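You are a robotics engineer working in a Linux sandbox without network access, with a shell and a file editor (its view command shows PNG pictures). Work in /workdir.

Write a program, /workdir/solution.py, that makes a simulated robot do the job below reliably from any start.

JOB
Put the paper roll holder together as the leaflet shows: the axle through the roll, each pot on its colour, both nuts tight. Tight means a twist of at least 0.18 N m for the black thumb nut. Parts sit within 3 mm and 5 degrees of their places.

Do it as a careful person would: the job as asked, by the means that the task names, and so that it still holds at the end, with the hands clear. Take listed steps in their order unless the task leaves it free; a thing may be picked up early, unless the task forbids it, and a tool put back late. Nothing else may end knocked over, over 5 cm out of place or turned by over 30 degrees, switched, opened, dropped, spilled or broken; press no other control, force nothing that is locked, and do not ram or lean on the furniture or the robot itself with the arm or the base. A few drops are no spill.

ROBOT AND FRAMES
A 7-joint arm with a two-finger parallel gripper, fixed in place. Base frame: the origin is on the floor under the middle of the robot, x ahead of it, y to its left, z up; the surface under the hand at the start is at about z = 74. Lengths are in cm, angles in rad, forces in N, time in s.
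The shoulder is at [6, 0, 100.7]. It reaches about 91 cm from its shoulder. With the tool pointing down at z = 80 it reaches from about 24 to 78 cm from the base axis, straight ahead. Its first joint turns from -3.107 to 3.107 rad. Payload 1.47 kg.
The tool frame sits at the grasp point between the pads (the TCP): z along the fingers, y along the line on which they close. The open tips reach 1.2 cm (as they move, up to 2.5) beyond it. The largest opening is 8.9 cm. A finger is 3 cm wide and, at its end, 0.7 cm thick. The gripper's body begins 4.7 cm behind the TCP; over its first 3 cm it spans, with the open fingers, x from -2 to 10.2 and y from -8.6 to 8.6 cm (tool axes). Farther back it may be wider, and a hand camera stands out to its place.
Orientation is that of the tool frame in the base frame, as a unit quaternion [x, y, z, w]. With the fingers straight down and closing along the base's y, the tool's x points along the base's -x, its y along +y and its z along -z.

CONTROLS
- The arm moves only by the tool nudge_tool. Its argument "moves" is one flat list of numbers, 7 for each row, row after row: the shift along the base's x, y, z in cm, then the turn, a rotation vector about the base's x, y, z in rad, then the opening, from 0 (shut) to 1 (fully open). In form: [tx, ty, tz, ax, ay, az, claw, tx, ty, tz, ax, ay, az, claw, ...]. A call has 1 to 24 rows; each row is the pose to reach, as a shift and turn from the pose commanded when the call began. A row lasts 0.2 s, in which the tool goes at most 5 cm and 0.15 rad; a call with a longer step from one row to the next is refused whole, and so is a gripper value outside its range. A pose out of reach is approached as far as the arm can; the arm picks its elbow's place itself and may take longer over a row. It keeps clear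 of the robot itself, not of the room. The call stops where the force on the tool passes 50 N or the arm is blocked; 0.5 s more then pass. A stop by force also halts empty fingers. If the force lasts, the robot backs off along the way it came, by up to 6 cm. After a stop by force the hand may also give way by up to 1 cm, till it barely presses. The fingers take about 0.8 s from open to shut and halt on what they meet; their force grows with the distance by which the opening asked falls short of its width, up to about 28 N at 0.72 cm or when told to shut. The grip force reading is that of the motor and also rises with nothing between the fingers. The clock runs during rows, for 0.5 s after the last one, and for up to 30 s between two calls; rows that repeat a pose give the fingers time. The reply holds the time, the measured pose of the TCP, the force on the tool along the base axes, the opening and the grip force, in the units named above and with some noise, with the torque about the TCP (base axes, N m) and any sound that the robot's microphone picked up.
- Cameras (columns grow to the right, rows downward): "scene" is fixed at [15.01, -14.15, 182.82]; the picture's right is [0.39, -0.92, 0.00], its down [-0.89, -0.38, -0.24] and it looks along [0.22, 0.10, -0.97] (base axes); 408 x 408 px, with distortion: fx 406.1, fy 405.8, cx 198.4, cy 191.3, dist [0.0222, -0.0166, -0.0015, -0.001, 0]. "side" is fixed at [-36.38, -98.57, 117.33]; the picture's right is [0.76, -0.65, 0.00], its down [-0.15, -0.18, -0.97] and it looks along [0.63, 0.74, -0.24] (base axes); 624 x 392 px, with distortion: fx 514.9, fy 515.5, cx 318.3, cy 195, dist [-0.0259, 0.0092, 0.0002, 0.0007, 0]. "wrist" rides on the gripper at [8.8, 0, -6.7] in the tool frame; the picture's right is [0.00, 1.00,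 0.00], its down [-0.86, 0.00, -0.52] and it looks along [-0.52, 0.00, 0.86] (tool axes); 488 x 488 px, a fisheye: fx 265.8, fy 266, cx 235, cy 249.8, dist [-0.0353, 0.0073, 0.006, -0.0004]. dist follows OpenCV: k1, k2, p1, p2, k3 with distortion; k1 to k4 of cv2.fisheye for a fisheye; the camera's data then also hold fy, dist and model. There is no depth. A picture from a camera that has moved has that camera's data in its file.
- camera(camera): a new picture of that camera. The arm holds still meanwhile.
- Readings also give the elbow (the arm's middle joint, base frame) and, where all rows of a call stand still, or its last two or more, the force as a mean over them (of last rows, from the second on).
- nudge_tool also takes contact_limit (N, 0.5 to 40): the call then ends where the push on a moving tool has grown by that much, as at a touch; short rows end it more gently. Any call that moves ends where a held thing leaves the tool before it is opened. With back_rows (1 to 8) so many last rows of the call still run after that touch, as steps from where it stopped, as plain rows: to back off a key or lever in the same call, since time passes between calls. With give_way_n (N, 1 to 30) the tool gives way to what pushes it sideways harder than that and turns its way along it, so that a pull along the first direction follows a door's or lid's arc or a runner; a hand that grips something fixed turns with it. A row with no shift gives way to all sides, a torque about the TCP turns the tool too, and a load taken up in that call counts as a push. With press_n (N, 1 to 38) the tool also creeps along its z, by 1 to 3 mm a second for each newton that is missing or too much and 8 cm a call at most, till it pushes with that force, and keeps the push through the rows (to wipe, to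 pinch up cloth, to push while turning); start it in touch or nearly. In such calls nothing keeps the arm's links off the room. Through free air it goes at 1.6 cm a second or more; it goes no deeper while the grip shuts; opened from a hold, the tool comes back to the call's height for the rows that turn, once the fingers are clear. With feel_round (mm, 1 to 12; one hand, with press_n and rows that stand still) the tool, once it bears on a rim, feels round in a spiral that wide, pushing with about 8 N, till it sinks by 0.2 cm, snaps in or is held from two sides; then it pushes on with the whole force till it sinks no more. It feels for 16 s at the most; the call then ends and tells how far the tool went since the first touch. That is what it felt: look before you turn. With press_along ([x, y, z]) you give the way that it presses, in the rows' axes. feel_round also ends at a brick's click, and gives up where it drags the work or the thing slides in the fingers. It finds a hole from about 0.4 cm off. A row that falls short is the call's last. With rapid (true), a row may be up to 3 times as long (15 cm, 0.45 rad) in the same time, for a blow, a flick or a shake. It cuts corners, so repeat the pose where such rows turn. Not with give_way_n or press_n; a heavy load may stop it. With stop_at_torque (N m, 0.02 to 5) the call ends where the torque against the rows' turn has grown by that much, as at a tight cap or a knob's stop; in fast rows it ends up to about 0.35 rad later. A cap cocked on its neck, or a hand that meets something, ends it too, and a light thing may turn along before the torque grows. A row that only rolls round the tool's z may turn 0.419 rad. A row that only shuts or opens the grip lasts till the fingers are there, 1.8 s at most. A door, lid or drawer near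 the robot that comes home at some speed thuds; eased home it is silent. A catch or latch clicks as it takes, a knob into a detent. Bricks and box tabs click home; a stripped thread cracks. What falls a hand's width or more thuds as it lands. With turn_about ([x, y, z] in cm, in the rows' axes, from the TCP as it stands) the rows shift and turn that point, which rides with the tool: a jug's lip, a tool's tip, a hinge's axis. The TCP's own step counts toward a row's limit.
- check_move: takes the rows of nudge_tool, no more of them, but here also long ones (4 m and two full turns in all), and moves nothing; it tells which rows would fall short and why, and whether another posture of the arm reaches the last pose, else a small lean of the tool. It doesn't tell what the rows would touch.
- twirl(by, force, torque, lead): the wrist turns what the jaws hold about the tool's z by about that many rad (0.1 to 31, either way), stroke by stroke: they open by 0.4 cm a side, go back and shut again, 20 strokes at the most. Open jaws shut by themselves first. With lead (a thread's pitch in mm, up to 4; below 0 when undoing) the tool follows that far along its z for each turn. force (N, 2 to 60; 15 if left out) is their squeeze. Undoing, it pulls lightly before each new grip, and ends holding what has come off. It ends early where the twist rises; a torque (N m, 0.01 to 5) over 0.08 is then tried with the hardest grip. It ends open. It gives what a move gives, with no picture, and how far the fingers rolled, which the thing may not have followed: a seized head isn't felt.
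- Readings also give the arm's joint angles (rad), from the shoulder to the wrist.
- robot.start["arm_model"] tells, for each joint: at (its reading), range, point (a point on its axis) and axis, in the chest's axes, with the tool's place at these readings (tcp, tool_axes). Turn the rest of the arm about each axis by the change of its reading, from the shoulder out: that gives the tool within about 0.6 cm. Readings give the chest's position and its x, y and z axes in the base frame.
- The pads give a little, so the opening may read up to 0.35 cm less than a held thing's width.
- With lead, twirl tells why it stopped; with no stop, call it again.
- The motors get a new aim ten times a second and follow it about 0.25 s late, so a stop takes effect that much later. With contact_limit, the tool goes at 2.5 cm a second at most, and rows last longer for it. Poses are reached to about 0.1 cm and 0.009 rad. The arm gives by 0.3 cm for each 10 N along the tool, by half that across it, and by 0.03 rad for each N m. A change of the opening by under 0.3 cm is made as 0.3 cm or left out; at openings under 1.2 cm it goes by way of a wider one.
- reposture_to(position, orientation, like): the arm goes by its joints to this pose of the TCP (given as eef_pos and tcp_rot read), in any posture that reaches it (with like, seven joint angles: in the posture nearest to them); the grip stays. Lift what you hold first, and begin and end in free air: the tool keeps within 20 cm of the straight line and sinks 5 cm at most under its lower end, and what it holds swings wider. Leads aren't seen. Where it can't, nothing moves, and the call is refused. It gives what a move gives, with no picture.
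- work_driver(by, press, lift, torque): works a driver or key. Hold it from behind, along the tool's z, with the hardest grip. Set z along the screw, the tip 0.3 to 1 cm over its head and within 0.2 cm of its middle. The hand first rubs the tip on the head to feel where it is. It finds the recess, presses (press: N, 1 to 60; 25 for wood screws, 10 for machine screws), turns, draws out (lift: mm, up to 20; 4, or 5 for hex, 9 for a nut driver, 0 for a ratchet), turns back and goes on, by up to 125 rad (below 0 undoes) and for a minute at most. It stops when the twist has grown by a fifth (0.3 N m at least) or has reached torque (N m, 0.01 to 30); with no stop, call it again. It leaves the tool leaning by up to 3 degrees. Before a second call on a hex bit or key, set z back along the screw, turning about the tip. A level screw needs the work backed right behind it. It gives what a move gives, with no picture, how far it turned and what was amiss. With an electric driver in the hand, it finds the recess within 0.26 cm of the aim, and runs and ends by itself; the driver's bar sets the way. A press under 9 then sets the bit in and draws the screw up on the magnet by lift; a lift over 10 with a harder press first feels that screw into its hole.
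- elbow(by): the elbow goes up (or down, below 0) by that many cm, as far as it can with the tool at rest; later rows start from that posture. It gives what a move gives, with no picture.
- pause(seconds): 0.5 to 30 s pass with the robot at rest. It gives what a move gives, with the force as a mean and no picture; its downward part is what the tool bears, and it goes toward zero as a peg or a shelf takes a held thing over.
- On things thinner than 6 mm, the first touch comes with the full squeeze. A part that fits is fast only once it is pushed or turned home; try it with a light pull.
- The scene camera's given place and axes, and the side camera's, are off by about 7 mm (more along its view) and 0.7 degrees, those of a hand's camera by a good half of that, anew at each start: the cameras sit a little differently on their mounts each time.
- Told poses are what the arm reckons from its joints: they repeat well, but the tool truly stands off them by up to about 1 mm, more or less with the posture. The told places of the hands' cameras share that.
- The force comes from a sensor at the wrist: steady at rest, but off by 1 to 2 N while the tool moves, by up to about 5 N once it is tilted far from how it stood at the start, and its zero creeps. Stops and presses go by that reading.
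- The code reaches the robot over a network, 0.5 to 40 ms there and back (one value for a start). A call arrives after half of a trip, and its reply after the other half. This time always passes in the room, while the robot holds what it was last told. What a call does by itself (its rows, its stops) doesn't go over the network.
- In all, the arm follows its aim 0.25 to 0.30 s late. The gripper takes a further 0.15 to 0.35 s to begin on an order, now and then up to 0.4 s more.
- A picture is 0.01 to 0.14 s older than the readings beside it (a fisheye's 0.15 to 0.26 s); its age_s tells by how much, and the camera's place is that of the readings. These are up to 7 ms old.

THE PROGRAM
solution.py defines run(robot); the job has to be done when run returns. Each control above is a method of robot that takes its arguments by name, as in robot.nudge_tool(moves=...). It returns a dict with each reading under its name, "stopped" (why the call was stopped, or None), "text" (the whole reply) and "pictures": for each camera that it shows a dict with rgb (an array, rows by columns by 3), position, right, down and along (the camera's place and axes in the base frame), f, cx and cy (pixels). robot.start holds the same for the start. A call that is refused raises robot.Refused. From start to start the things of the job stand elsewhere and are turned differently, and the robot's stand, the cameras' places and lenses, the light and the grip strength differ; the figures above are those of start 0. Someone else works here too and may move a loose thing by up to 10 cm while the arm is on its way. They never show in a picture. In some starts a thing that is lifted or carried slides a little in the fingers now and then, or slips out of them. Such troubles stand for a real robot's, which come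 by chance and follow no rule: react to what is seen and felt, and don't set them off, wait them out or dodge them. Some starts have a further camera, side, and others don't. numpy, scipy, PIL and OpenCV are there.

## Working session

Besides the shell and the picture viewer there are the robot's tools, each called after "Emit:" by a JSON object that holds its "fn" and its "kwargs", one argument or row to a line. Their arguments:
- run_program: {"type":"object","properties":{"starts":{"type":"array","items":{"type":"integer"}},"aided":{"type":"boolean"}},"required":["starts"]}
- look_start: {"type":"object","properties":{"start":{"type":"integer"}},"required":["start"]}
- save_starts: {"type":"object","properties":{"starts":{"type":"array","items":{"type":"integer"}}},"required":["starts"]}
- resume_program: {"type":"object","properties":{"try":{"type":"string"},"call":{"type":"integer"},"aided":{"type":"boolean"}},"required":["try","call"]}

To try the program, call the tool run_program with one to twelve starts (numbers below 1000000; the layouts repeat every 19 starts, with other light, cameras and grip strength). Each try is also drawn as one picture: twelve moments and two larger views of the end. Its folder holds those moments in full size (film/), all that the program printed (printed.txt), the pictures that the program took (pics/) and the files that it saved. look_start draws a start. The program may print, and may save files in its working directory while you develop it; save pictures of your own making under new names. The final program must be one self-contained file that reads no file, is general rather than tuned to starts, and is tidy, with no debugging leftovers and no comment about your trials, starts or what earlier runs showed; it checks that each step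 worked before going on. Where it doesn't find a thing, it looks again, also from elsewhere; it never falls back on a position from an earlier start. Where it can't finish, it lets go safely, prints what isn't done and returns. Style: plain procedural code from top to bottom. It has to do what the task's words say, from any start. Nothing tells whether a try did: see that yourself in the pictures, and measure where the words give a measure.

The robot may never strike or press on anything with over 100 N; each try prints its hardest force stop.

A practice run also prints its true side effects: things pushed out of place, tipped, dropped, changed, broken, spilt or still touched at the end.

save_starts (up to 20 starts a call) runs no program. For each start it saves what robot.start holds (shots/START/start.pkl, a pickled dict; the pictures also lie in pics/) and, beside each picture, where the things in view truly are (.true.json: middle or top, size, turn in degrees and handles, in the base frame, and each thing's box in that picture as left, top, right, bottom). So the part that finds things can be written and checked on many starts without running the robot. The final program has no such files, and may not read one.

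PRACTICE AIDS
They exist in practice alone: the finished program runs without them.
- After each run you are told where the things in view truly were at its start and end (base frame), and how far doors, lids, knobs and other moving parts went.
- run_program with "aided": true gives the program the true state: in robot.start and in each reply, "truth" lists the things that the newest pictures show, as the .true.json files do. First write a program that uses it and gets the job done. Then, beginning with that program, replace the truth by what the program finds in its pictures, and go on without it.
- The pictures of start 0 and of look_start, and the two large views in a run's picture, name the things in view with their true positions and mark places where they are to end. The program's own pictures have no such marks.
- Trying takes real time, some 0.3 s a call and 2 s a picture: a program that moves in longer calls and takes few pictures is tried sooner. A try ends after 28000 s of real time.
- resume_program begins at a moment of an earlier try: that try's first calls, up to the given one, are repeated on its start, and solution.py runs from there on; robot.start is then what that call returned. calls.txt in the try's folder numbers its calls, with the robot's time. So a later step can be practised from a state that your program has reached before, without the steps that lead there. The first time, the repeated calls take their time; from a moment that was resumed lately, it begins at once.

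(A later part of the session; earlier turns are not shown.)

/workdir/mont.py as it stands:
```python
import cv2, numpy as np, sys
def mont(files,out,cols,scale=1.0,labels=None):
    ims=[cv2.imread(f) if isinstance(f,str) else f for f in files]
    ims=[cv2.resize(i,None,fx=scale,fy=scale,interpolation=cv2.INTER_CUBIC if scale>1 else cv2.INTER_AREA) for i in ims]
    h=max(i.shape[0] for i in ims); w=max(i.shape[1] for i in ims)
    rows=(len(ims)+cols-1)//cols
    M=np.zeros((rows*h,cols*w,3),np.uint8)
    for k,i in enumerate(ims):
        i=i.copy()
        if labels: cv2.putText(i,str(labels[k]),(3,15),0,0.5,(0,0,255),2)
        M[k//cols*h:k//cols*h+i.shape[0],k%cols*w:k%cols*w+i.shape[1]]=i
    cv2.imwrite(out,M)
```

```bash
cd /workdir; cat src/s3_vision.py
```

```text
# ---------------------------------------------------------------- pictures

def camera_of(view):
    """The hand camera's pose for a picture, with the measured error of its mount taken out."""
    return view["told"] @ state["mount"]


def project(view, points):
    """Pixels of points in the hand camera's fisheye picture."""
    camera = camera_of(view)
    local = (points - camera[:3, 3]) @ camera[:3, :3]
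    radius = np.hypot(local[..., 0], local[..., 1]) + 1e-9
    angle = np.minimum(np.arctan2(radius, local[..., 2]), 1.4)
    scale = angle * np.polyval(view["lens"], angle * angle) / radius
    return local[..., :2] * scale[..., None] * view["focal"] + view["centre"]


def sample(image, pixels):
    """An image's values between its pixels; zero outside it."""
    flat = pixels.reshape(-1, 2)
    grid = np.resize(flat, (len(flat) // 1024 + 1, 1024, 2)).astype(np.float32)
    values = cv2.remap(image, grid, None, cv2.INTER_LINEAR)
    return values.reshape(-1, *image.shape[2:])[:len(flat)].reshape(*pixels.shape[:-1], *image.shape[2:])


def ramp(values, zero, one):
    return np.clip((values - zero) / (one - zero), 0, 1)


def paint_maps(view, rgb):
    """For each paint, how well each pixel matches it, after taking out the colour cast."""
    free = view["free"] > 0.5
    soft = cv2.GaussianBlur(rgb, (0, 0), 0.8) + 1
    pixels = soft[free & (soft.max(axis=2) > 40) & (soft.max(axis=2) < 240)][::5]
    chroma, cast = np.log(pixels / pixels.mean(axis=1, keepdims=True)), np.zeros(3)
    for tolerance in (0.3, 0.15):
        grey = np.ptp(chroma - cast, axis=1) < tolerance
        if grey.sum() > 100:
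            cast = np.median(chroma[grey], axis=0)
    state["casts"].append(cast)
    gain = np.exp(-np.median(state["casts"], axis=0)).astype(np.float32)
    hue, strength, light = cv2.split(cv2.cvtColor(soft * gain, cv2.COLOR_RGB2HSV))
    hue = (hue + 60) % 360 - 60
    strength *= ramp(light, 6, 16)

    def band(low, high, least):
        return (ramp(hue, low - 3, low + 3) * ramp(hue, high + 3, high - 3)
                * ramp(strength, least - 0.06, least + 0.06))

    yellow = band(34, 72, 0.38) * ramp(strength + 0.02 * (hue - 40), 0.58, 0.7)
    greyness = ramp(strength, 0.3, 0.16)
    level = np.log(light + 8)
    size = int(np.clip(2.2 * view["focal"][0] / max(camera_of(view)[2, 3] - state["table"], 8), 7, 61)) | 1
    hollow = cv2.morphologyEx(level, cv2.MORPH_BLACKHAT, np.ones((size, size)))
    wood = band(19, 62, 0.2) * (1 - yellow)
    bright = np.percentile(light[free], 97)
    slope = np.hypot(*[length(cv2.Sobel(np.log(soft + 12), -1, *order)) for order in ((1, 0), (0, 1))])
    maps = [band(-25, 17, 0.33), yellow, band(80, 148, 0.32), band(207, 255, 0.32), band(150, 200, 0.28), wood,
            ramp(strength, 0.24, 0.14) * ramp(light / bright, 0.45, 0.7),
            ramp(hollow, 0.08, 0.5) * np.maximum(greyness, ramp(light, 45, 25)),
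            ramp(slope / np.median(slope[free]), 2.0, 6.0)]
    return {paint: image.astype(np.float32) for paint, image in zip(PAINTS, maps)}


def make_view(picture, tool, opening):
    told = shift(*picture["position"])
    told[:3, :3] = np.transpose([picture["right"], picture["down"], picture["along"]])
    view = {"told": told, "tool": tool, "lens": np.r_[picture["dist"][::-1], 1],
            "focal": np.array([picture["f"], picture["fy"]]), "centre": np.array([picture["cx"], picture["cy"]])}
    rgb = picture["rgb"].astype(np.float32)
    rows, columns = np.indices(rgb.shape[:2])
    free = np.hypot(columns - picture["cx"], rows - picture["cy"]) < 0.97 * picture["f"]
    free = (free & (rows < picture["cy"] + 0.57 * picture["f"])).astype(np.uint8)
    for part in hand_parts(round(opening, 1))[:8]:
        hull = cv2.convexHull(project(view, carry(tool, part)).astype(np.int32))
        cv2.fillConvexPoly(free, hull, 0)
    margin = 7 if state["calibrated"] else 41
    view["free"] = cv2.erode(free, np.ones((margin, margin)), borderValue=1).astype(np.float32)
    view["free"][:3], view["free"][:, :3], view["free"][:, -3:] = 0, 0, 0
    view["paints"] = paint_maps(view, rgb)
    view["image"] = cv2.GaussianBlur(np.sqrt(rgb + 10), (0, 0), 0.6)
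    view["grain"] = np.median(length(np.diff(view["image"], axis=1))[view["free"][:, 1:] > 0]) + 0.02
    return view


def take_view():
    """A picture of the hand camera, once the arm has come to rest."""
    state["reading"] = state["robot"].pause(seconds=0.5)
    picture = state["robot"].camera(camera="wrist")["pictures"]["wrist"]
    return make_view(picture, tool_pose(), state["reading"]["opening"])


def known_in(view):
    """Poses of the things on the table and in the hand when a picture was taken."""
    return {**places, **{name: view["tool"] @ grip for name, grip in held.items()}}


def in_sight(view, points, but):
    """Which points show in a picture, as far as the hand and the other known things tell."""
    eye = camera_of(view)[:3, 3]
    seen = sample(view["free"], project(view, points)) > 0.99
    sights = points - eye
    for name, pose in known_in(view).items():
        centre = pose[:3, 3] - eye
        share = np.clip(sights @ centre / (sights * sights).sum(axis=1), 0, 1)
        near = seen & (length(share[:, None] * sights - centre) < MODELS[name]["radius"])
        if name in but or not near.any():
            continue
        planes = MODELS[name]["solids"][0]
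        start = planes[:, :3] @ carry(inverse(pose), eye) + planes[:, 3] + (0.2 if name in SUPPORTS else -0.05)
        rate = sights[near] @ pose[:3, :3] @ planes[:, :3].T + 1e-9
        cross = -start / rate
        seen[near] = (np.where(rate < 0, cross, 0).max(axis=1).clip(0)
                      > np.where(rate > 0, cross, 1).min(axis=1).clip(None, 1))
    return seen


def edges_in(view, name, pose, by_paint):
    """The model's edge samples that show in a picture, with their pixels and outward pixel normals."""
    edges = MODELS[name]["edges"]
    sights = carry(inverse(pose), camera_of(view)[:3, 3]) - edges[:, :3]
    one, other = (sights * edges[:, 6:9]).sum(axis=1) > 0, (sights * edges[:, 9:12]).sum(axis=1) > 0
    if by_paint:
        edges = edges[(one != other) & (edges[:, 13] >= 0)]
    else:
        edges = edges[((edges[:, 12] == SHARP) & (one | other)) | ((edges[:, 12] == ROUND) & (one != other))]
    edges = placed(edges, pose)
    edges = edges[in_sight(view, edges[:, :3], [name])]
    points = edges[:, :3]
    pixels = project(view, points)
    along = unit(project(view, points + 0.01 * edges[:, 3:6]) - pixels)
    normals = along[:, ::-1] * (1, -1)
    outward = project(view, points + 0.01 * (edges[:, 6:9] + edges[:, 9:12])) - pixels
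    normals *= np.where((outward * normals).sum(axis=1) < 0, -1, 1)[:, None]
    return edges, pixels, normals


def peaks(response, offsets, reach):
    """For each row the offset and the height of its best peak, nearer ones being preferred."""
    before, middle, after = response[:, :-2], response[:, 1:-1], response[:, 2:]
    tops = middle * (middle >= before) * (middle >= after)
    best = np.arange(len(tops)), (tops * np.exp(-(offsets[1:-1] / reach) ** 2)).argmax(axis=1)
    bend = np.minimum(before[best] - 2 * middle[best] + after[best], -1e-9)
    fraction = np.clip(0.5 * (before[best] - after[best]) / bend, -1, 1)
    return offsets[1:-1][best[1]] + fraction * (offsets[1] - offsets[0]), tops[best]


def paint_steps(view, edges, pixels, normals, reach):
    """Where along each normal the thing's paint ends, and how clearly."""
    offsets = np.arange(-14, 15) * max(reach / 9, 0.5)
    lines = pixels[:, None] + offsets[:, None] * normals[:, None]
    profile = np.zeros(lines.shape[:2])
    for paint in np.unique(edges[:, 13]):
        profile[edges[:, 13] == paint] = sample(view["paints"][PAINTS[int(paint)]], lines[edges[:, 13] == paint])
    sums = np.cumsum(profile, axis=1)
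    response = (2 * sums[:, 4:-4] - sums[:, :-8] - sums[:, 8:]) / 4
    free = sample(view["free"], lines) > 0.99
    response *= free[:, 2:-6] & free[:, 7:-1]
    offset, height = peaks(response, offsets[4:-4] + (offsets[1] - offsets[0]) / 2, 1.5 * reach)
    return offset, ramp(height, 0.15, 0.6)


def picture_steps(view, pixels, normals, reach):
    """Where along each normal the picture has an edge, and how clearly."""
    offsets = np.arange(-reach - 1.5, reach + 1.6, 0.375)
    lines = pixels[:, None] + offsets[:, None] * normals[:, None]
    along = (normals[:, ::-1] * (1, -1))[:, None]
    profile = sum(sample(view["image"], lines + side * along) for side in (-1.5, -0.5, 0.5, 1.5)) / 4
    offset, height = peaks(length(profile[:, 4:] - profile[:, :-4]), offsets[2:-2], reach)
    return offset, ramp(height / view["grain"], 1.5, 4.0)


def pixels_per_cm(view, pose):
    return view["focal"][0] / max(gap(camera_of(view), pose), 8)


def constraints(view, name, pose, reach, by_paint):
    """Edge points, how a shift of each moves it across its edge in pixels, the offsets found and weights."""
    edges, pixels, normals = edges_in(view, name, pose, by_paint)
    points = edges[:, :3]
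    if by_paint:
        offset, clear = paint_steps(view, edges, pixels, normals, reach)
    else:
        offset, clear = picture_steps(view, pixels, normals, reach)
    slopes = np.stack([((project(view, points + 0.01 * axis) - pixels) * normals).sum(axis=1) * 100
                       for axis in (X, Y, Z)], axis=1)
    scale = max(0.4, reach / (2 if by_paint else 3.5))
    return points, slopes, offset, clear / (1 + (offset / scale) ** 2) / (2.5 * scale) ** 2


def stages(view, name, pose, rough):
    """The reach in pixels of each round of a fit, and whether it goes by paint; rough is the doubt in cm."""
    scale = pixels_per_cm(view, pose)
    by_paint = kind_of(name) not in ("nut", "axle")
    coarse = [(max(3.0, share * rough * scale), by_paint) for share in (1, 1, 0.6, 0.35, 0.2) if share * rough > 0.25]
    return coarse + [(max(reach, cm * scale), False) for reach, cm in ((3, 0.25), (2, 0.15), (1.5, 0.1), (1.5, 0.07))]


def fit(name, guess, views, doubt, rough, frame=np.eye(4)):
    """The pose near a guess at which a model's edges best match the pictures.

    doubt tells how far the guess may be off: three shifts and three turns, in the axes of frame.
    """
    axes = np.kron(np.eye(2), frame[:3, :3])
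    prior = axes @ np.diag(1 / np.square(doubt)) @ axes.T
    pose = guess
    for rounds in zip(*[stages(view, name, guess, rough) for view in views]):
        matrix = prior + np.diag([2.0] * 3 + [2.0 * MODELS[name]["radius"] ** 2] * 3)
        pull = prior @ np.r_[(guess - pose)[:3, 3], turn_of(guess @ inverse(pose))]
        for view, (reach, by_paint) in zip(views, rounds):
            points, slopes, offset, weight = constraints(view, name, pose, reach, by_paint)
            rows = np.c_[slopes, np.cross(points - pose[:3, 3], slopes)]
            matrix += rows.T @ (weight[:, None] * rows)
            pull += rows.T @ (weight * offset)
        step = np.linalg.solve(matrix, pull)
        pose = moved(pose, step[:3], step[3:])
    return pose


def agreement(name, pose, views):
    """The share of a model's edges that the pictures bear out, and their number less those they don't."""
    good, count, painted, outline = 0.0, 0, 0.0, 0
    for view in views:
        near = max(0.9, 0.07 * pixels_per_cm(view, pose))
        edges, pixels, normals = edges_in(view, name, pose, False)
        offset, clear = picture_steps(view, pixels, normals, 1.5 * near)
        good += (clear * ramp(abs(offset), 1.5 * near, 0.5 * near)).sum()
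        count += len(edges)
        edges, pixels, normals = edges_in(view, name, pose, True)
        inside = pixels - 2.5 * near * normals
        for paint in np.unique(edges[:, 13]):
            painted += sample(view["paints"][PAINTS[int(paint)]], inside[edges[:, 13] == paint]).sum()
        outline += len(edges)
    paint = 1.0 if kind_of(name) in ("nut", "axle") else ramp(painted / max(outline, 1), 0.1, 0.6)
    return paint * good / max(count, 40), paint * good - 0.45 * count


def calibrate(views, rough):
    """Fits the base and the error of the camera's mount together, and with them the table's height."""
    first = places["base"]
    slack = np.zeros((len(views), 3))
    prior = 1 / np.square([3, 3, 1.0, 0.002, 0.002, 0.1] + [0.7] * 3 + [0.012] * 3 + [0.03] * slack.size)
    for rounds in zip(*[stages(view, "base", first, rough) for view in views]):
        base = places["base"]
        matrix = np.diag(prior)
        pull = prior * np.r_[(first - base)[:3, 3], turn_of(first @ inverse(base)),
                             -state["mount"][:3, 3], -turn_of(state["mount"]), -slack.ravel()]
        for index, (view, (reach, by_paint)) in enumerate(zip(views, rounds)):
            points, slopes, offset, weight = constraints(view, "base", moved(base, slack[index]), reach, by_paint)
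            camera = camera_of(view)
            rows = np.zeros((len(points), len(prior)))
            rows[:, :12] = np.c_[slopes, np.cross(points - base[:3, 3], slopes), -slopes @ view["told"][:3, :3],
                                 -np.cross(points - camera[:3, 3], slopes) @ view["told"][:3, :3]]
            rows[:, 12 + 3 * index:15 + 3 * index] = slopes
            matrix += rows.T @ (weight[:, None] * rows)
            pull += rows.T @ (weight * offset)
        step = np.linalg.solve(matrix, pull)
        places["base"] = moved(base, step[:3], step[3:6])
        state["mount"] = moved(state["mount"], step[6:9], step[9:12])
        slack += step[12:].reshape(-1, 3)
    state["table"] = places["base"][2, 3] - BASE_THICK
```

```bash
cd /workdir; cat src/s4_find.py; cat dev.py; cat src/mlib.py; cat t2.py
```

```text
# ---------------------------------------------------------------- finding things

LEVEL = (3, 3, 0.05, 0.003, 0.003, 0.3)     # doubts for a fit: the thing lies flat at a known height,
FREE = (3, 3, 1.0, 0.5, 0.5, 0.5)           # or it may lie in any way
GOOD = 0.6                                  # the share of its edges that a thing must show


def level_at(points):
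    """The height of the table, or of the board that lies on it, under each point."""
    levels = np.full(len(points), state["table"])
    for name in SUPPORTS:
        if name in places:
            local = carry(inverse(places[name]), points)
            levels[(abs(local[:, :2]) < MODELS[name]["corners"].max(axis=0)[:2]).all(axis=1)] = places[name][2, 3]
    return levels


def rests(name):
    """The usual ways in which a thing lies on a surface at z = 0, each with the turn after which it repeats."""
    on_side, on_face = turn(PI / 2 * X), turn(PI / 2 * Y)
    return {
        "base": [(shift(z=BASE_THICK), 2 * PI)],
        "board": [(shift(z=BOARD_THICK), PI)],
        "leaflet": [(shift(), PI)],
        "pot": [(shift(z=POT_HEIGHT / 2), 0), (shift(z=POT_RADIUS) @ on_side, PI)],
        "cheek": [(shift(z=CHEEK_HEIGHT / 2 - SLOT_DEPTH), PI), (shift(z=CHEEK_THICK / 2) @ on_face, PI),
                  (shift(z=CHEEK_WIDTH / 2) @ on_side, PI)],
        "roll": [(shift(z=ROLL_RADIUS - 0.3), PI)],
        "axle": [(shift(z=AXLE_RADIUS), PI), (shift(z=AXLE_RADIUS + 1), PI)],
        "bar": [(shift(z=BAR_THICK), PI)],
        "nut": [(shift(z=NUT_HEIGHT / 2), 0), (shift(z=NUT_RADIUS) @ on_side, PI)],
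    }[kind_of(name)]


def probes(name, rest):
    """Groups of points round a resting thing, each with a paint and a weight: above 0 where it should show."""
    model = MODELS[name]
    cloud = carry(rest, model["cloud"])
    cloud = cloud[np.random.default_rng(0).permutation(len(cloud))[:30]]
    corners = carry(rest, model["corners"])
    middle, half = (corners.max(axis=0) + corners.min(axis=0)) / 2, np.ptp(corners, axis=0) / 2
    inside = middle + (cloud - middle) * (1 - np.clip(half / 4, 0.3, 1.0) / half)
    footprint = corners[ConvexHull(corners[:, :2]).vertices, :2]
    border = np.vstack([edge((*a, 0), (*b, 0), out, out, 0.2) for a, b, out in sides(footprint)])
    border = border[np.linspace(0, len(border), 24, endpoint=False).astype(int)]
    outline = border[:, :3] + Z * (0 if name == "leaflet" else middle[2])
    outside = outline + 1.2 * border[:, 6:9]
    groups = [(inside, model["paint"], 1.0), (outside, model["paint"], -0.7)]
    if name == "base":
        groups += [(carry(rest, np.c_[circle(1.2, x, RECESS_Y, 4), np.full(4, -0.5)]), colour, 0.5)
                   for colour, x in RECESS_X.items()]
    if kind_of(name) == "nut":
        groups += [(outline, "edge", 0.7), (outside, "edge", -0.5)]
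    if name == "axle":
        groups = [(inside, "wood", 0.5), (outline, "edge", 1.0), (outside, "edge", -0.5)]
    return middle, half, groups


def paint_at(views, paint, points, least=False):
    """The paint at points: its mean, or its least, over the pictures that show them."""
    values, seen = [], []
    for view in views:
        pixels = project(view, points)
        values.append(sample(view["paints"][paint], pixels))
        seen.append(sample(view["free"], pixels) > 0.5)
    values, seen = np.array(values), np.array(seen)
    if least:
        return np.where(seen.any(axis=0), np.where(seen, values, 1).min(axis=0), 0.4)
    return ((values * seen).sum(axis=0) + 0.06) / (seen.sum(axis=0) + 0.2)


def taken(name, points):
    """Which points lie in another known thing."""
    result = np.zeros(len(points), bool)
    for other, pose in places.items():
        if other != name and (other not in SUPPORTS or name in SUPPORTS) and (name, other) != ("axle", "roll"):
            result |= distance_to(other, pose, points) < (6 if name in SUPPORTS and other in SUPPORTS else 0.3)
    return result


def sweep(name, views, centre, radius, count):
    """The resting poses within radius of a centre that best match the paints in the pictures."""
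    model, found = MODELS[name], []
    for rest, period in rests(name):
        middle, half, groups = probes(name, rest)
        steps = np.clip(half[:2] / 3, 0.4, 2.0)
        grid = np.stack(np.meshgrid(*[np.arange(-radius, radius, step) for step in steps], 0), axis=-1).reshape(-1, 3)
        grid = grid[length(grid) < radius]
        for yaw in np.arange(0, period + 1e-6, np.clip(1.6 * steps.min() / half[:2].max(), 0.05, PI / 6)):
            spin = turn(yaw * Z)
            spots = carry(spin, grid) + centre
            spots[:, 2] = state["table"] if name in SUPPORTS + ["leaflet"] else level_at(spots)
            tests = spots[:, None] + carry(spin, groups[0][0][:3])
            spots = spots[paint_at(views, model["paint"], tests).mean(axis=1) > (0.12 if name in NUTS else 0.4)]
            spots = spots[~taken(name, spots + middle)]
            if len(spots):
                score = sum(weight * paint_at(views, paint, spots[:, None] + carry(spin, points),
                                              weight < 0).mean(axis=1) for points, paint, weight in groups)
                for _ in range(count):
                    best = score.argmax()
                    found.append((score[best], shift(*spots[best]) @ spin @ rest))
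                    score[length(spots - spots[best]) < 2.5] = -9
    poses = []
    for score, pose in sorted(found, key=lambda entry: -entry[0]):
        if score > 0.1 and len(poses) < count and all(gap(pose, other) > 0.6 * model["radius"] + 1 for other in poses):
            poses.append(pose)
    return poses


def other_ways(name, pose):
    """Poses at the same place from which to try again: the thing's rests, and leaning ones."""
    kind, at = kind_of(name), shift(*pose[:3, 3])
    if kind in ("pot", "nut"):
        return [at] + [at @ turn(yaw * Z) @ turn(lean * X) for lean, turns in ((PI / 2, 4), (PI / 4, 6))
                       for yaw in np.arange(turns) * (PI if lean > 1 else 2 * PI) / turns]
    if kind == "cheek":
        return [at @ turn(yaw * Z) @ turn(lean * Y) @ turn(roll * X) for yaw in np.arange(8) * PI / 4
                for lean in (0, 0.5, 1.1) for roll in (0, PI / 2) if lean or yaw < PI]
    if kind in ("roll", "axle", "bar"):
        return [pose @ turn(pitch * Y) @ turn(roll * X) for pitch in (-0.3, -0.12, 0.12, 0.3)
                for roll in ((0, PI / 4, PI / 2, -PI / 4) if kind == "bar" else (0,))]
    return []


def flips(name):
    """Half turns that leave a thing's outline almost as it was."""
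    return {"pot": [turn(PI * X)], "cheek": [turn(PI * axis) for axis in (X, Y, Z)]}.get(kind_of(name), [])


def best_fit(name, starts, views, doubt, rough):
    """The best of the fits from several starts, with its share and merit."""
    fits = [fit(name, start, views, doubt, rough) for start in starts]
    fits = [pose for pose in fits if not taken(name, pose[None, :3, 3])[0]]
    return max([(pose, *agreement(name, pose, views)) for pose in fits], key=lambda entry: entry[2],
               default=(None, 0.0, -np.inf))


def refine(name, guess, views, rough=1.2):
    """The pose, share and merit of a thing near a guess, however it lies there."""
    if name in SUPPORTS + ["leaflet"]:
        return best_fit(name, [guess], views, LEVEL, 2 * rough)
    best = best_fit(name, [guess], views, FREE, rough)
    if best[1] < 0.85:
        ways = other_ways(name, guess)
        best = max(best, best_fit(name, ways, views, FREE, rough), key=lambda entry: entry[2])
    if best[0] is not None:
        ways = [best[0] @ flip for flip in flips(name)]
        best = max(best, best_fit(name, ways, views, FREE, 0), key=lambda entry: entry[2])
    return best


def search(name, views, centre, radius):
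    """The likeliest poses of a thing within radius of a centre, the best first, each with share and merit."""
    starts = sweep(name, views, centre, radius, 8 if name in NUTS + ["axle"] else 3)
    found = [refine(name, start, views) for start in starts]
    return sorted([entry for entry in found if entry[0] is not None], key=lambda entry: -entry[1])
import sys,pickle,glob,json,time,os
from mont import mont
for f in sorted(glob.glob('/workdir/src/s[1-9]_*.py')): exec(compile(open(f).read(),f,'exec'))
np.set_printoptions(precision=2,suppress=True,linewidth=200)
def fake(s):
    class R: start=pickle.load(open(f'/workdir/shots/{s%19}/start.pkl','rb'))
    places.clear(); held.clear(); begin(R); return R.start['truth'] if 'truth' in R.start else None
def truth(s):
    d={}
    for f in sorted(glob.glob(f'/workdir/shots/{s%19}/pics/*.true.json')):
        for t in json.load(open(f))['things']: d[(t['name'],tuple(t['centre']))]=t
    return list(d.values())
def lv(f):
    r=pickle.load(open(f,'rb')); state['reading']=r; v=make_view(r['pictures']['wrist'],tool_pose(),r['opening']); v['rgb']=r['pictures']['wrist']['rgb']; v['file']=f; return v
def draw(v,names=None,s=1,crop=None,poses=None):
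    im=cv2.resize(v['rgb'][...,::-1],None,fx=s,fy=s,interpolation=cv2.INTER_CUBIC); K=poses or known_in(v); U=[]
    for n in names or K:
        e,uv,nn=edges_in(v,n,K[n],False); U.append(uv)
        for u in (uv+.5)*s-.5: cv2.circle(im,(int(round(u[0])),int(round(u[1]))),0 if s<2 else 1,(255,0,255),-1)
    if crop:
        U=np.vstack(U) if sum(map(len,U)) else np.array([[244,244]]); c=(U.min(0)+U.max(0))/2*s; im=cv2.getRectSubPix(im,(crop,crop),(round(c[0]),round(c[1])))
    return im
def desc(p): return '%s yaw%.1f tilt%.1f'%(p[:3,3],np.degrees(heading(p[:3,0])),np.degrees(np.arccos(np.clip(p[2,2],-1,1))))

np.set_printoptions(precision=2,suppress=True,linewidth=200)
import pickle
def tr(n,k=0): return [t for t in state['truth'] if n in t['name']][k]
def tp(t,dz=0): return shift(*t['centre'])@shift(z=dz)@turn(np.radians(t['yaw'])*Z)
def say(tag):
    r=state['reading']; print(tag,'t%.0f'%r['time'],np.array(r['eef_pos']),'F',np.array(r['contact_force']),'M',np.array(r['moment']),'w',r['opening'],r['gripper_force'],r['stopped'],flush=True)
LOG=open('log.txt','w')
_command=command
def command(control,aim,**a):
    s=_command(control,aim,**a); LOG.write('%s %s\n   %s\n'%(control,{k:v for k,v in a.items() if k!='moves'},state['reading']['text'].replace('\n',' | '))); LOG.flush(); return s
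def snap(n):
    command('pause',state['aim'],seconds=0.5)
    r=state['robot'].camera(camera='wrist'); d=dict(r); d.update({k:v for k,v in state['reading'].items() if k not in d}); pickle.dump(d,open(n+'.pkl','wb'))
    return r
def mgo(p):
    ok=travel(p)
    if not ok: say('TRAVEL FAILED'); print(p)
def setup(robot):
    begin(robot); state['truth']=robot.start['truth']
    places['base']=tp(tr('holder base')); places['base'][2,3]=76.3
    for c in RECESS_X: places[c+' pot']=tp(tr(c))
    for k in (0,1): places[CHEEKS[k]]=tp(tr('cheek',k)); places[NUTS[k]]=tp(tr('nut',k))
    places['roll']=tp(tr('paper roll')); places['axle']=tp(tr('axle')); places['bar']=tp(tr('guide bar'))
    places['leaflet']=shift(places['base'][0,3]+25,places['base'][1,3],74)
    places['parts board']=between(places[CHEEKS[0]],places[CHEEKS[1]],.5)@shift(7.5,0,0)@turn(PI/2*Z); places['parts board'][2,3]=75.8
    places['roll board']=places['axle']@shift(0,1,-1.8)
def take(name,g,w):
    set_opening(w); mgo(moved(g,7*Z)); snap(name+'_pre'); move(g,1.5,contact_limit=10); say('down'); set_opening(0); say('shut')
    held[name]=inverse(state['aim'])@places.pop(name)
def drop(name,w):
    places[name]=state['aim']@held.pop(name); set_opening(w); say('open'); move_by(7*Z); snap(name+'_done')
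def insert(name,goal,depth,feel=3):
    g=goal@inverse(held[name]); mgo(moved(g,(depth+3)*Z)); move(moved(g,(depth+.6)*Z)); snap(name+'_hover'); say('hover %s'%g[:3,3])
    s=move(moved(g,-0.3*Z),0.3,contact_limit=5); say('touch')
    if tool_pose()[2,3]>g[2,3]+0.3:
        follow([state['aim']]*3,press_n=12,feel_round=feel); say('feel'); print(state['reading']['text'][:400])
    snap(name+'_in')
def T(x,y,z,yaw): return shift(x,y,z)@turn(np.radians(yaw)*Z)
def regrip(name,key):
    r=snap(name+'_held'); exp=state['aim']@held[name]
    t=min([t for t in r['truth'] if key in t['name']],key=lambda t:length(np.array(t['centre'])-exp[:3,3]))
    d=np.array(t['centre'])-exp[:3,3]; print('  slid',d,t['yaw'],t['tilt'])
    if length(d)>0.25: held[name]=inverse(state['aim'])@moved(exp,d)
def setup9(robot):
    begin(robot); state['opening']=robot.start['opening']
    B=places['base']=T(41.35,13.5,76.3,-90)
    for c in RECESS_X: places[c+' pot']=B@shift(RECESS_X[c],RECESS_Y,1.8)
    places.update({'first cheek':T(35.5,-10.7,78.9,-91),'second cheek':T(46.5,-10.9,78.9,-91),'roll':T(41.3,53.3,78,-5),'axle':T(40.5,45.1,77.6,-5),'bar':T(39.9,38.1,77.1,-5),
      'first nut':T(32.3,-17.4,76.45,0),'second nut':T(34.1,-6,76.45,0),'leaflet':T(69.7,12,74,3),'roll board':T(40.6,46.1,75.8,-5),'parts board':T(40.3,-18.3,75.8,-1)})
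    return B
from dev import *
KEY={'base':'holder base','leaflet':'leaflet','bar':'guide bar','roll':'drawing','axle':'axle','board':'board','cheek':'cheek','nut':'nut'}
def err(s,n,p):
    T=[t for t in truth(s) if (n.split()[0] if 'pot' in n else KEY[kind_of(n)]) in t['name']]
    if not T: return 'no truth '+desc(p)
    t=min(T,key=lambda t:length(np.array(t['centre'])[:2]-p[:2,3])); d=p[:3,3]-t['centre']
    if n in SUPPORTS+['leaflet']: d[2]=0
    return 'err %.1f tilt %.0f/%d yaw %.0f/%d'%(length(d),np.degrees(np.arccos(np.clip(p[2,2],-1,1))),t['tilt'],np.degrees(heading(p[:3,0])),t['yaw'])
if __name__=='__main__':
  for s in map(int,sys.argv[1:]):
    fake(s); F=sorted(glob.glob(f'runs/005_start{s}/sur*.pkl')); C=sorted(glob.glob(f'runs/005_start{s}/cal*.pkl')); V=[lv(f) for f in F]
    t0=time.time(); st=sweep('base',V[-2:-1],SHOULDER,85,1); places['base']=st[0]; print('==',s,'base',err(s,'base',st[0]),'%.1fs'%(time.time()-t0))
    calibrate(V+[lv(f) for f in C],3); state['calibrated']=True; V=[lv(f) for f in F+C]
    for n in ['leaflet','bar','roll','roll board','parts board','axle']+POTS+CHEEKS+NUTS:
        t0=time.time(); c,r=(places['base'][:3,3],45) if n=='leaflet' else (places['roll'][:3,3],15) if n in('roll board','axle') else (places['base'][:3,3],70)
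        R=search(n,V,c,r)
        if R: places[n]=R[0][0]
        print('%-12s'%n,err(s,n,R[0][0]) if R else None,' '.join('%.2f'%e[1] for e in R),'%.1fs'%(time.time()-t0))
    mont([draw(v) for v in V[:3]],f'v/s{s}.png',3)
```

View /workdir/start0/pics/000_scene.png

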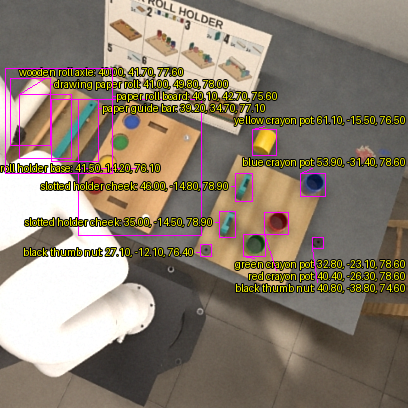

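```bash
cd /workdir; cat lay.py; python3 lay.py; cat mont.py; ls shots/0 shots/0/pics; ls runs/005_start0 runs/006_start9
```

```text
import json,glob,pickle,numpy as np
for s in range(19):
    d={}
    for f in sorted(glob.glob(f'shots/{s}/pics/*.true.json')):
        for t in json.load(open(f))['things']: d[(t['name'],tuple(t['centre']))]=t
    st=pickle.load(open(f'shots/{s}/start.pkl','rb'))
    print(s,list(st['pictures']),np.round(st['eef_pos'],0))
    print('   ',' | '.join('%s %.0f,%.0f,%.1f y%d t%d'%(t['name'].replace('crayon ','').replace('slotted holder ','').replace('black thumb ','').replace('roll holder ','').replace('paper ','').replace('wooden roll ','').replace('drawing ',''),*t['centre'],t['yaw'],t['tilt']) for t in d.values()))
0 ['scene', 'wrist', 'side'] [ 31.  39. 100.]
    base 42,14,76.1 y-2 t0 | cheek 35,-14,78.9 y-91 t0 | cheek 46,-15,78.9 y-91 t0 | green pot 33,-23,78.6 y158 t0 | red pot 40,-26,78.6 y-16 t0 | blue pot 54,-31,78.6 y-171 t0 | yellow pot 61,-16,76.5 y-93 t90 | roll 41,50,78.0 y-7 t0 | axle 40,42,77.6 y-7 t0 | guide bar 39,35,77.1 y-7 t0 | nut 27,-12,76.4 y-133 t0 | nut 41,-39,74.6 y-48 t180 | roll board 40,43,75.6 y-97 t0
1 ['scene', 'wrist', 'side'] [ 43. -32. 103.]
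    base 42,3,76.1 y-97 t0 | cheek 40,-24,78.9 y-84 t0 | cheek 51,-23,78.9 y-84 t0 | green pot 42,-34,78.6 y-19 t0 | red pot 47,-50,76.5 y-179 t90 | blue pot 57,-30,78.6 y-170 t0 | yellow pot 59,-40,78.6 y-82 t0 | roll 51,45,78.0 y1 t0 | axle 51,37,77.6 y1 t0 | guide bar 51,30,77.1 y1 t0 | nut 33,-26,76.4 y116 t0 | nut 34,-42,76.4 y-58 t0 | holder parts board 46,-31,74.9 y-84 t0
2 ['scene', 'wrist', 'side'] [46.  5. 99.]
    base 32,46,76.1 y53 t0 | cheek 47,22,78.9 y-46 t0 | cheek 55,30,78.9 y-46 t0 | green pot 45,37,76.5 y45 t90 | red pot 59,12,78.6 y62 t0 | blue pot 64,30,78.6 y169 t0 | yellow pot 68,22,78.6 y-34 t0 | roll 8,74,78.0 y46 t0 | axle 14,69,77.6 y46 t0 | guide bar 19,64,77.1 y46 t0 | nut 48,15,76.4 y-73 t0 | nut 53,2,76.4 y-78 t0 | holder parts board 56,21,74.9 y-46 t0
3 ['scene', 'wrist', 'side'] [ 44.  31. 104.]
    base 46,11,76.1 y-91 t0 | cheek 36,-16,78.9 y-92 t0 | cheek 48,-17,78.9 y-92 t0 | green pot 40,-23,78.6 y-7 t0 | red pot 42,-36,78.6 y-121 t0 | blue pot 52,-23,78.6 y7 t0 | yellow pot 51,-34,78.6 y14 t0 | roll 43,51,78.0 y1 t0 | axle 43,43,77.6 y1 t0 | guide bar 43,36,77.1 y1 t0 | nut 26,-11,75.5 y53 t59 | nut 29,-19,76.4 y-46 t0 | roll board 43,44,75.6 y-89 t0 | leaflet 70,10,87.3 y-93 t0
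4 ['scene', 'wrist', 'side'] [ 43.  26. 103.]
    base 26,42,76.1 y133 t0 | cheek 43,20,78.9 y-40 t0 | cheek 50,28,78.9 y-40 t0 | green pot 58,-4,76.5 y-131 t90 | red pot 61,12,78.6 y138 t0 | blue pot 52,37,78.6 y143 t0 | yellow pot 71,26,77.5 y-7 t26 | roll 0,75,78.0 y41 t0 | axle 6,69,77.6 y41 t0 | guide bar 10,64,77.1 y41 t0 | nut 45,6,76.4 y-74 t0 | nut 44,15,76.4 y-139 t0 | holder parts board 52,19,74.9 y-40 t0 | leaflet 52,60,87.3 y-43 t0
5 ['scene', 'wrist', 'side'] [ 42. -32. 108.]
    base 43,7,76.1 y88 t0 | cheek 41,-19,78.9 y-85 t0 | cheek 52,-18,78.9 y-85 t0 | green pot 49,-24,78.6 y26 t0 | red pot 36,-27,78.6 y95 t0 | blue pot 62,-33,78.6 y46 t0 | yellow pot 54,-33,78.6 y-85 t0 | roll 45,50,78.0 y8 t0 | axle 46,42,77.6 y8 t0 | guide bar 48,35,77.1 y8 t0 | nut 37,-34,76.4 y-54 t0 | nut 28,-37,74.6 y-31 t180 | holder parts board 46,-26,74.9 y-85 t0
6 ['scene', 'wrist', 'side'] [ 40. -35. 106.]
    base 43,-3,76.1 y82 t0 | cheek 40,-30,78.9 y-94 t0 | cheek 51,-31,78.9 y-94 t0 | green pot 32,-30,78.6 y134 t0 | red pot 30,-43,78.6 y165 t0 | blue pot 66,-36,76.5 y-86 t90 | yellow pot 66,-55,76.5 y-126 t90 | roll 48,39,78.0 y-4 t0 | axle 47,31,77.6 y-4 t0 | guide bar 47,24,77.1 y-4 t0 | nut 50,-36,76.4 y-21 t0 | nut 31,-49,76.4 y75 t0 | holder parts board 45,-38,74.9 y-94 t0
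7 ['scene', 'wrist', 'side'] [ 45. -28. 108.]
    base 46,14,76.1 y-86 t0 | cheek 39,-16,78.9 y-90 t0 | cheek 50,-16,78.9 y-90 t0 | green pot 31,-24,78.6 y-5 t0 | red pot 48,-43,76.5 y5 t90 | blue pot 67,-34,76.5 y92 t90 | yellow pot 66,-17,76.5 y-84 t91 | roll 48,54,78.0 y-3 t0 | axle 48,46,77.6 y-3 t0 | guide bar 47,39,77.1 y-3 t0 | nut 38,-35,76.4 y-112 t0 | nut 50,-28,76.4 y-91 t0 | holder parts board 44,-23,74.9 y-90 t0
8 ['scene', 'wrist', 'side'] [ 29. -23. 101.]
    base 50,13,76.1 y-96 t0 | cheek 42,-13,78.9 y-95 t0 | cheek 53,-14,78.9 y-95 t0 | green pot 33,-21,78.6 y-17 t0 | red pot 43,-29,78.6 y-95 t0 | blue pot 58,-22,78.6 y-10 t0 | yellow pot 54,-34,78.6 y45 t0 | roll 45,56,78.0 y7 t0 | axle 46,48,77.6 y7 t0 | guide bar 47,40,77.1 y7 t0 | nut 29,-33,75.4 y177 t57 | nut 31,-10,75.4 y76 t90 | holder parts board 46,-21,74.9 y-95 t0
9 ['scene', 'wrist', 'side'] [ 29.  38. 100.]
    base 41,14,76.1 y-90 t0 | cheek 36,-11,78.9 y-91 t0 | cheek 46,-11,78.9 y-91 t0 | green pot 26,-12,78.6 y-49 t0 | red pot 38,-23,78.6 y137 t0 | blue pot 49,-17,78.6 y4 t0 | yellow pot 52,-26,78.6 y150 t0 | roll 41,53,78.0 y-5 t0 | axle 40,45,77.6 y-5 t0 | guide bar 40,38,77.1 y-5 t0 | nut 32,-17,76.4 y-91 t0 | nut 34,-6,76.4 y-101 t0 | roll board 41,46,75.6 y-95 t0
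10 ['scene', 'wrist', 'side'] [ 14.  38. 106.]
    base 30,42,76.1 y46 t0 | cheek 41,22,78.9 y-44 t0 | cheek 49,30,78.9 y-44 t0 | green pot 36,16,78.6 y16 t0 | red pot 53,25,78.6 y133 t0 | blue pot 57,34,78.6 y103 t0 | yellow pot 70,23,78.6 y15 t0 | roll -3,77,78.0 y36 t0 | axle 2,70,77.6 y36 t0 | guide bar 6,65,77.1 y36 t0 | nut 40,27,76.4 y-135 t0 | nut 50,16,76.4 y102 t0
11 ['scene', 'wrist', 'side'] [ 17.  32. 108.]
    base 30,39,76.1 y-47 t0 | cheek 46,20,78.9 y-52 t0 | cheek 55,27,78.9 y-52 t0 | green pot 54,11,78.6 y117 t0 | red pot 66,2,76.5 y-143 t91 | blue pot 73,32,76.5 y-56 t90 | yellow pot 74,21,77.5 y-132 t25 | roll 3,69,78.0 y50 t0 | axle 10,64,77.6 y50 t0 | guide bar 15,59,77.1 y50 t0 | nut 55,3,76.4 y150 t0 | nut 53,-5,74.6 y19 t180
12 ['scene', 'wrist', 'side'] [ 29.  35. 104.]
    base 32,50,76.1 y-46 t0 | cheek 45,24,78.9 y-46 t0 | cheek 53,32,78.9 y-46 t0 | green pot 55,22,78.6 y-30 t0 | red pot 60,12,78.6 y-8 t0 | blue pot 72,29,77.5 y151 t26 | yellow pot 68,39,76.5 y130 t90 | roll 2,76,78.0 y52 t0 | axle 9,71,77.6 y52 t0 | guide bar 14,67,77.1 y52 t0 | nut 63,18,76.4 y139 t0 | nut 42,30,75.4 y-132 t90 | holder parts board 54,22,74.9 y-46 t0
13 ['scene', 'wrist', 'side'] [ 37. -27. 109.]
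    base 42,2,76.1 y-97 t0 | cheek 42,-22,78.9 y-90 t0 | cheek 53,-22,78.9 y-90 t0 | green pot 50,-34,78.6 y10 t0 | red pot 34,-41,78.6 y77 t0 | blue pot 69,-29,76.5 y-88 t90 | yellow pot 60,-40,78.6 y20 t0 | roll 48,42,78.0 y-3 t0 | axle 48,34,77.6 y-3 t0 | guide bar 48,27,77.1 y-3 t0 | nut 32,-26,76.4 y139 t0 | nut 32,-20,76.4 y101 t0 | holder parts board 47,-29,74.9 y-90 t0
14 ['scene', 'wrist', 'side'] [ 44.   2. 100.]
    base 44,-1,76.1 y-91 t0 | cheek 40,-31,78.9 y-92 t0 | cheek 51,-31,78.9 y-92 t0 | green pot 45,-42,78.6 y160 t0 | red pot 41,-51,78.6 y-53 t0 | blue pot 56,-40,78.6 y-173 t0 | yellow pot 58,-49,78.6 y-24 t0 | roll 48,38,78.0 y-7 t0 | axle 47,30,77.6 y-7 t0 | guide bar 46,24,77.1 y-7 t0 | nut 42,-25,75.4 y-2 t90 | nut 34,-33,76.4 y-150 t0 | leaflet 75,2,87.3 y-90 t0 | roll board 47,31,75.6 y-97 t0
15 ['scene', 'wrist', 'side'] [ 34. -31. 103.]
    base 48,4,76.1 y-85 t0 | cheek 42,-22,78.9 y-91 t0 | cheek 53,-22,78.9 y-91 t0 | green pot 44,-29,78.6 y-91 t0 | red pot 35,-30,78.6 y-90 t0 | blue pot 60,-24,78.6 y-173 t0 | yellow pot 58,-37,78.6 y-117 t0 | roll 46,44,78.0 y4 t0 | axle 47,36,77.6 y4 t0 | guide bar 48,29,77.1 y4 t0 | nut 52,-14,74.6 y167 t180 | nut 33,-18,76.4 y-123 t0 | holder parts board 47,-29,74.9 y-91 t0
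16 ['scene', 'wrist', 'side'] [ 34.  36. 102.]
    base 44,13,76.1 y85 t0 | cheek 42,-15,78.9 y-85 t0 | cheek 53,-14,78.9 y-85 t0 | green pot 45,-22,78.6 y-85 t0 | red pot 47,-33,78.6 y-59 t0 | blue pot 69,-16,76.5 y-68 t90 | yellow pot 66,-31,77.5 y21 t26 | roll 48,56,78.0 y-9 t0 | axle 46,48,77.6 y-9 t0 | guide bar 45,42,77.1 y-9 t0 | nut 54,-20,76.4 y134 t0 | nut 38,-28,76.4 y-69 t0 | roll board 46,49,75.6 y-99 t0
17 ['scene', 'wrist', 'side'] [ 22.  29. 109.]
    base 38,47,76.1 y-46 t0 | cheek 49,21,78.9 y-41 t0 | cheek 56,30,78.9 y-41 t0 | green pot 56,20,78.6 y177 t0 | red pot 68,2,76.5 y50 t90 | blue pot 61,36,78.6 y16 t0 | yellow pot 70,30,78.6 y73 t0 | roll 6,72,78.0 y51 t0 | axle 13,67,77.6 y51 t0 | guide bar 18,62,77.1 y51 t0 | nut 47,14,76.4 y59 t0 | nut 57,-1,75.4 y-13 t90
18 ['scene', 'wrist', 'side'] [ 32.  28. 103.]
    base 30,41,76.1 y45 t0 | cheek 44,19,78.9 y-37 t0 | cheek 50,28,78.9 y-37 t0 | green pot 52,20,78.6 y-65 t0 | red pot 66,4,76.5 y55 t90 | blue pot 55,36,78.6 y152 t0 | yellow pot 74,16,76.5 y-131 t90 | roll 5,67,78.0 y41 t0 | axle 11,61,77.6 y41 t0 | guide bar 15,56,77.1 y41 t0 | nut 40,11,76.4 y48 t0 | nut 45,9,76.4 y135 t0 | holder parts board 53,19,74.9 y-37 t0 | leaflet 53,60,87.3 y-45 t0
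import cv2, numpy as np, sys
def mont(files,out,cols,scale=1.0,labels=None):
    ims=[cv2.imread(f) if isinstance(f,str) else f for f in files]
    ims=[cv2.resize(i,None,fx=scale,fy=scale,interpolation=cv2.INTER_CUBIC if scale>1 else cv2.INTER_AREA) for i in ims]
    h=max(i.shape[0] for i in ims); w=max(i.shape[1] for i in ims)
    rows=(len(ims)+cols-1)//cols
    M=np.zeros((rows*h,cols*w,3),np.uint8)
    for k,i in enumerate(ims):
        i=i.copy()
        if labels: cv2.putText(i,str(labels[k]),(3,15),0,0.5,(0,0,255),2)
        M[k//cols*h:k//cols*h+i.shape[0],k%cols*w:k%cols*w+i.shape[1]]=i
    cv2.imwrite(out,M)
shots/0:
pics
start.pkl

shots/0/pics:
000_scene.json
000_scene.png
000_scene.true.json
000_side.json
000_side.png
000_side.true.json
000_wrist.json
000_wrist.png
000_wrist.true.json
runs/005_start0:
cal0.pkl
cal1.pkl
cal2.pkl
cal3.pkl
calls.txt
film
film.png
pics
printed.txt
scene.pkl
solution.py
step00.pkl
step01.pkl
step02.pkl
step03.pkl
step04.pkl
step05.pkl
step06.pkl
step07.pkl
step08.pkl
step09.pkl
step10.pkl
step11.pkl
step12.pkl
step13.pkl
step14.pkl
step15.pkl
step16.pkl
step17.pkl
step18.pkl
step19.pkl
step20.pkl
step21.pkl
step22.pkl
step23.pkl
step24.pkl
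step25.pkl
sur0.pkl
sur1.pkl
sur2.pkl

runs/006_start9:
blue pot_done.pkl
blue pot_hover.pkl
blue pot_in.pkl
blue pot_pre.pkl
calls.txt
end.pkl
film
film.png
first cheek_done.pkl
first cheek_hover.pkl
first cheek_in.pkl
first cheek_pre.pkl
green pot_done.pkl
green pot_hover.pkl
green pot_in.pkl
green pot_pre.pkl
log.txt
pics
printed.txt
red pot_done.pkl
red pot_hover.pkl
red pot_in.pkl
red pot_pre.pkl
second cheek_done.pkl
second cheek_hover.pkl
second cheek_in.pkl
second cheek_pre.pkl
solution.py
yellow pot_done.pkl
yellow pot_hover.pkl
yellow pot_in.pkl
yellow pot_pre.pkl
```

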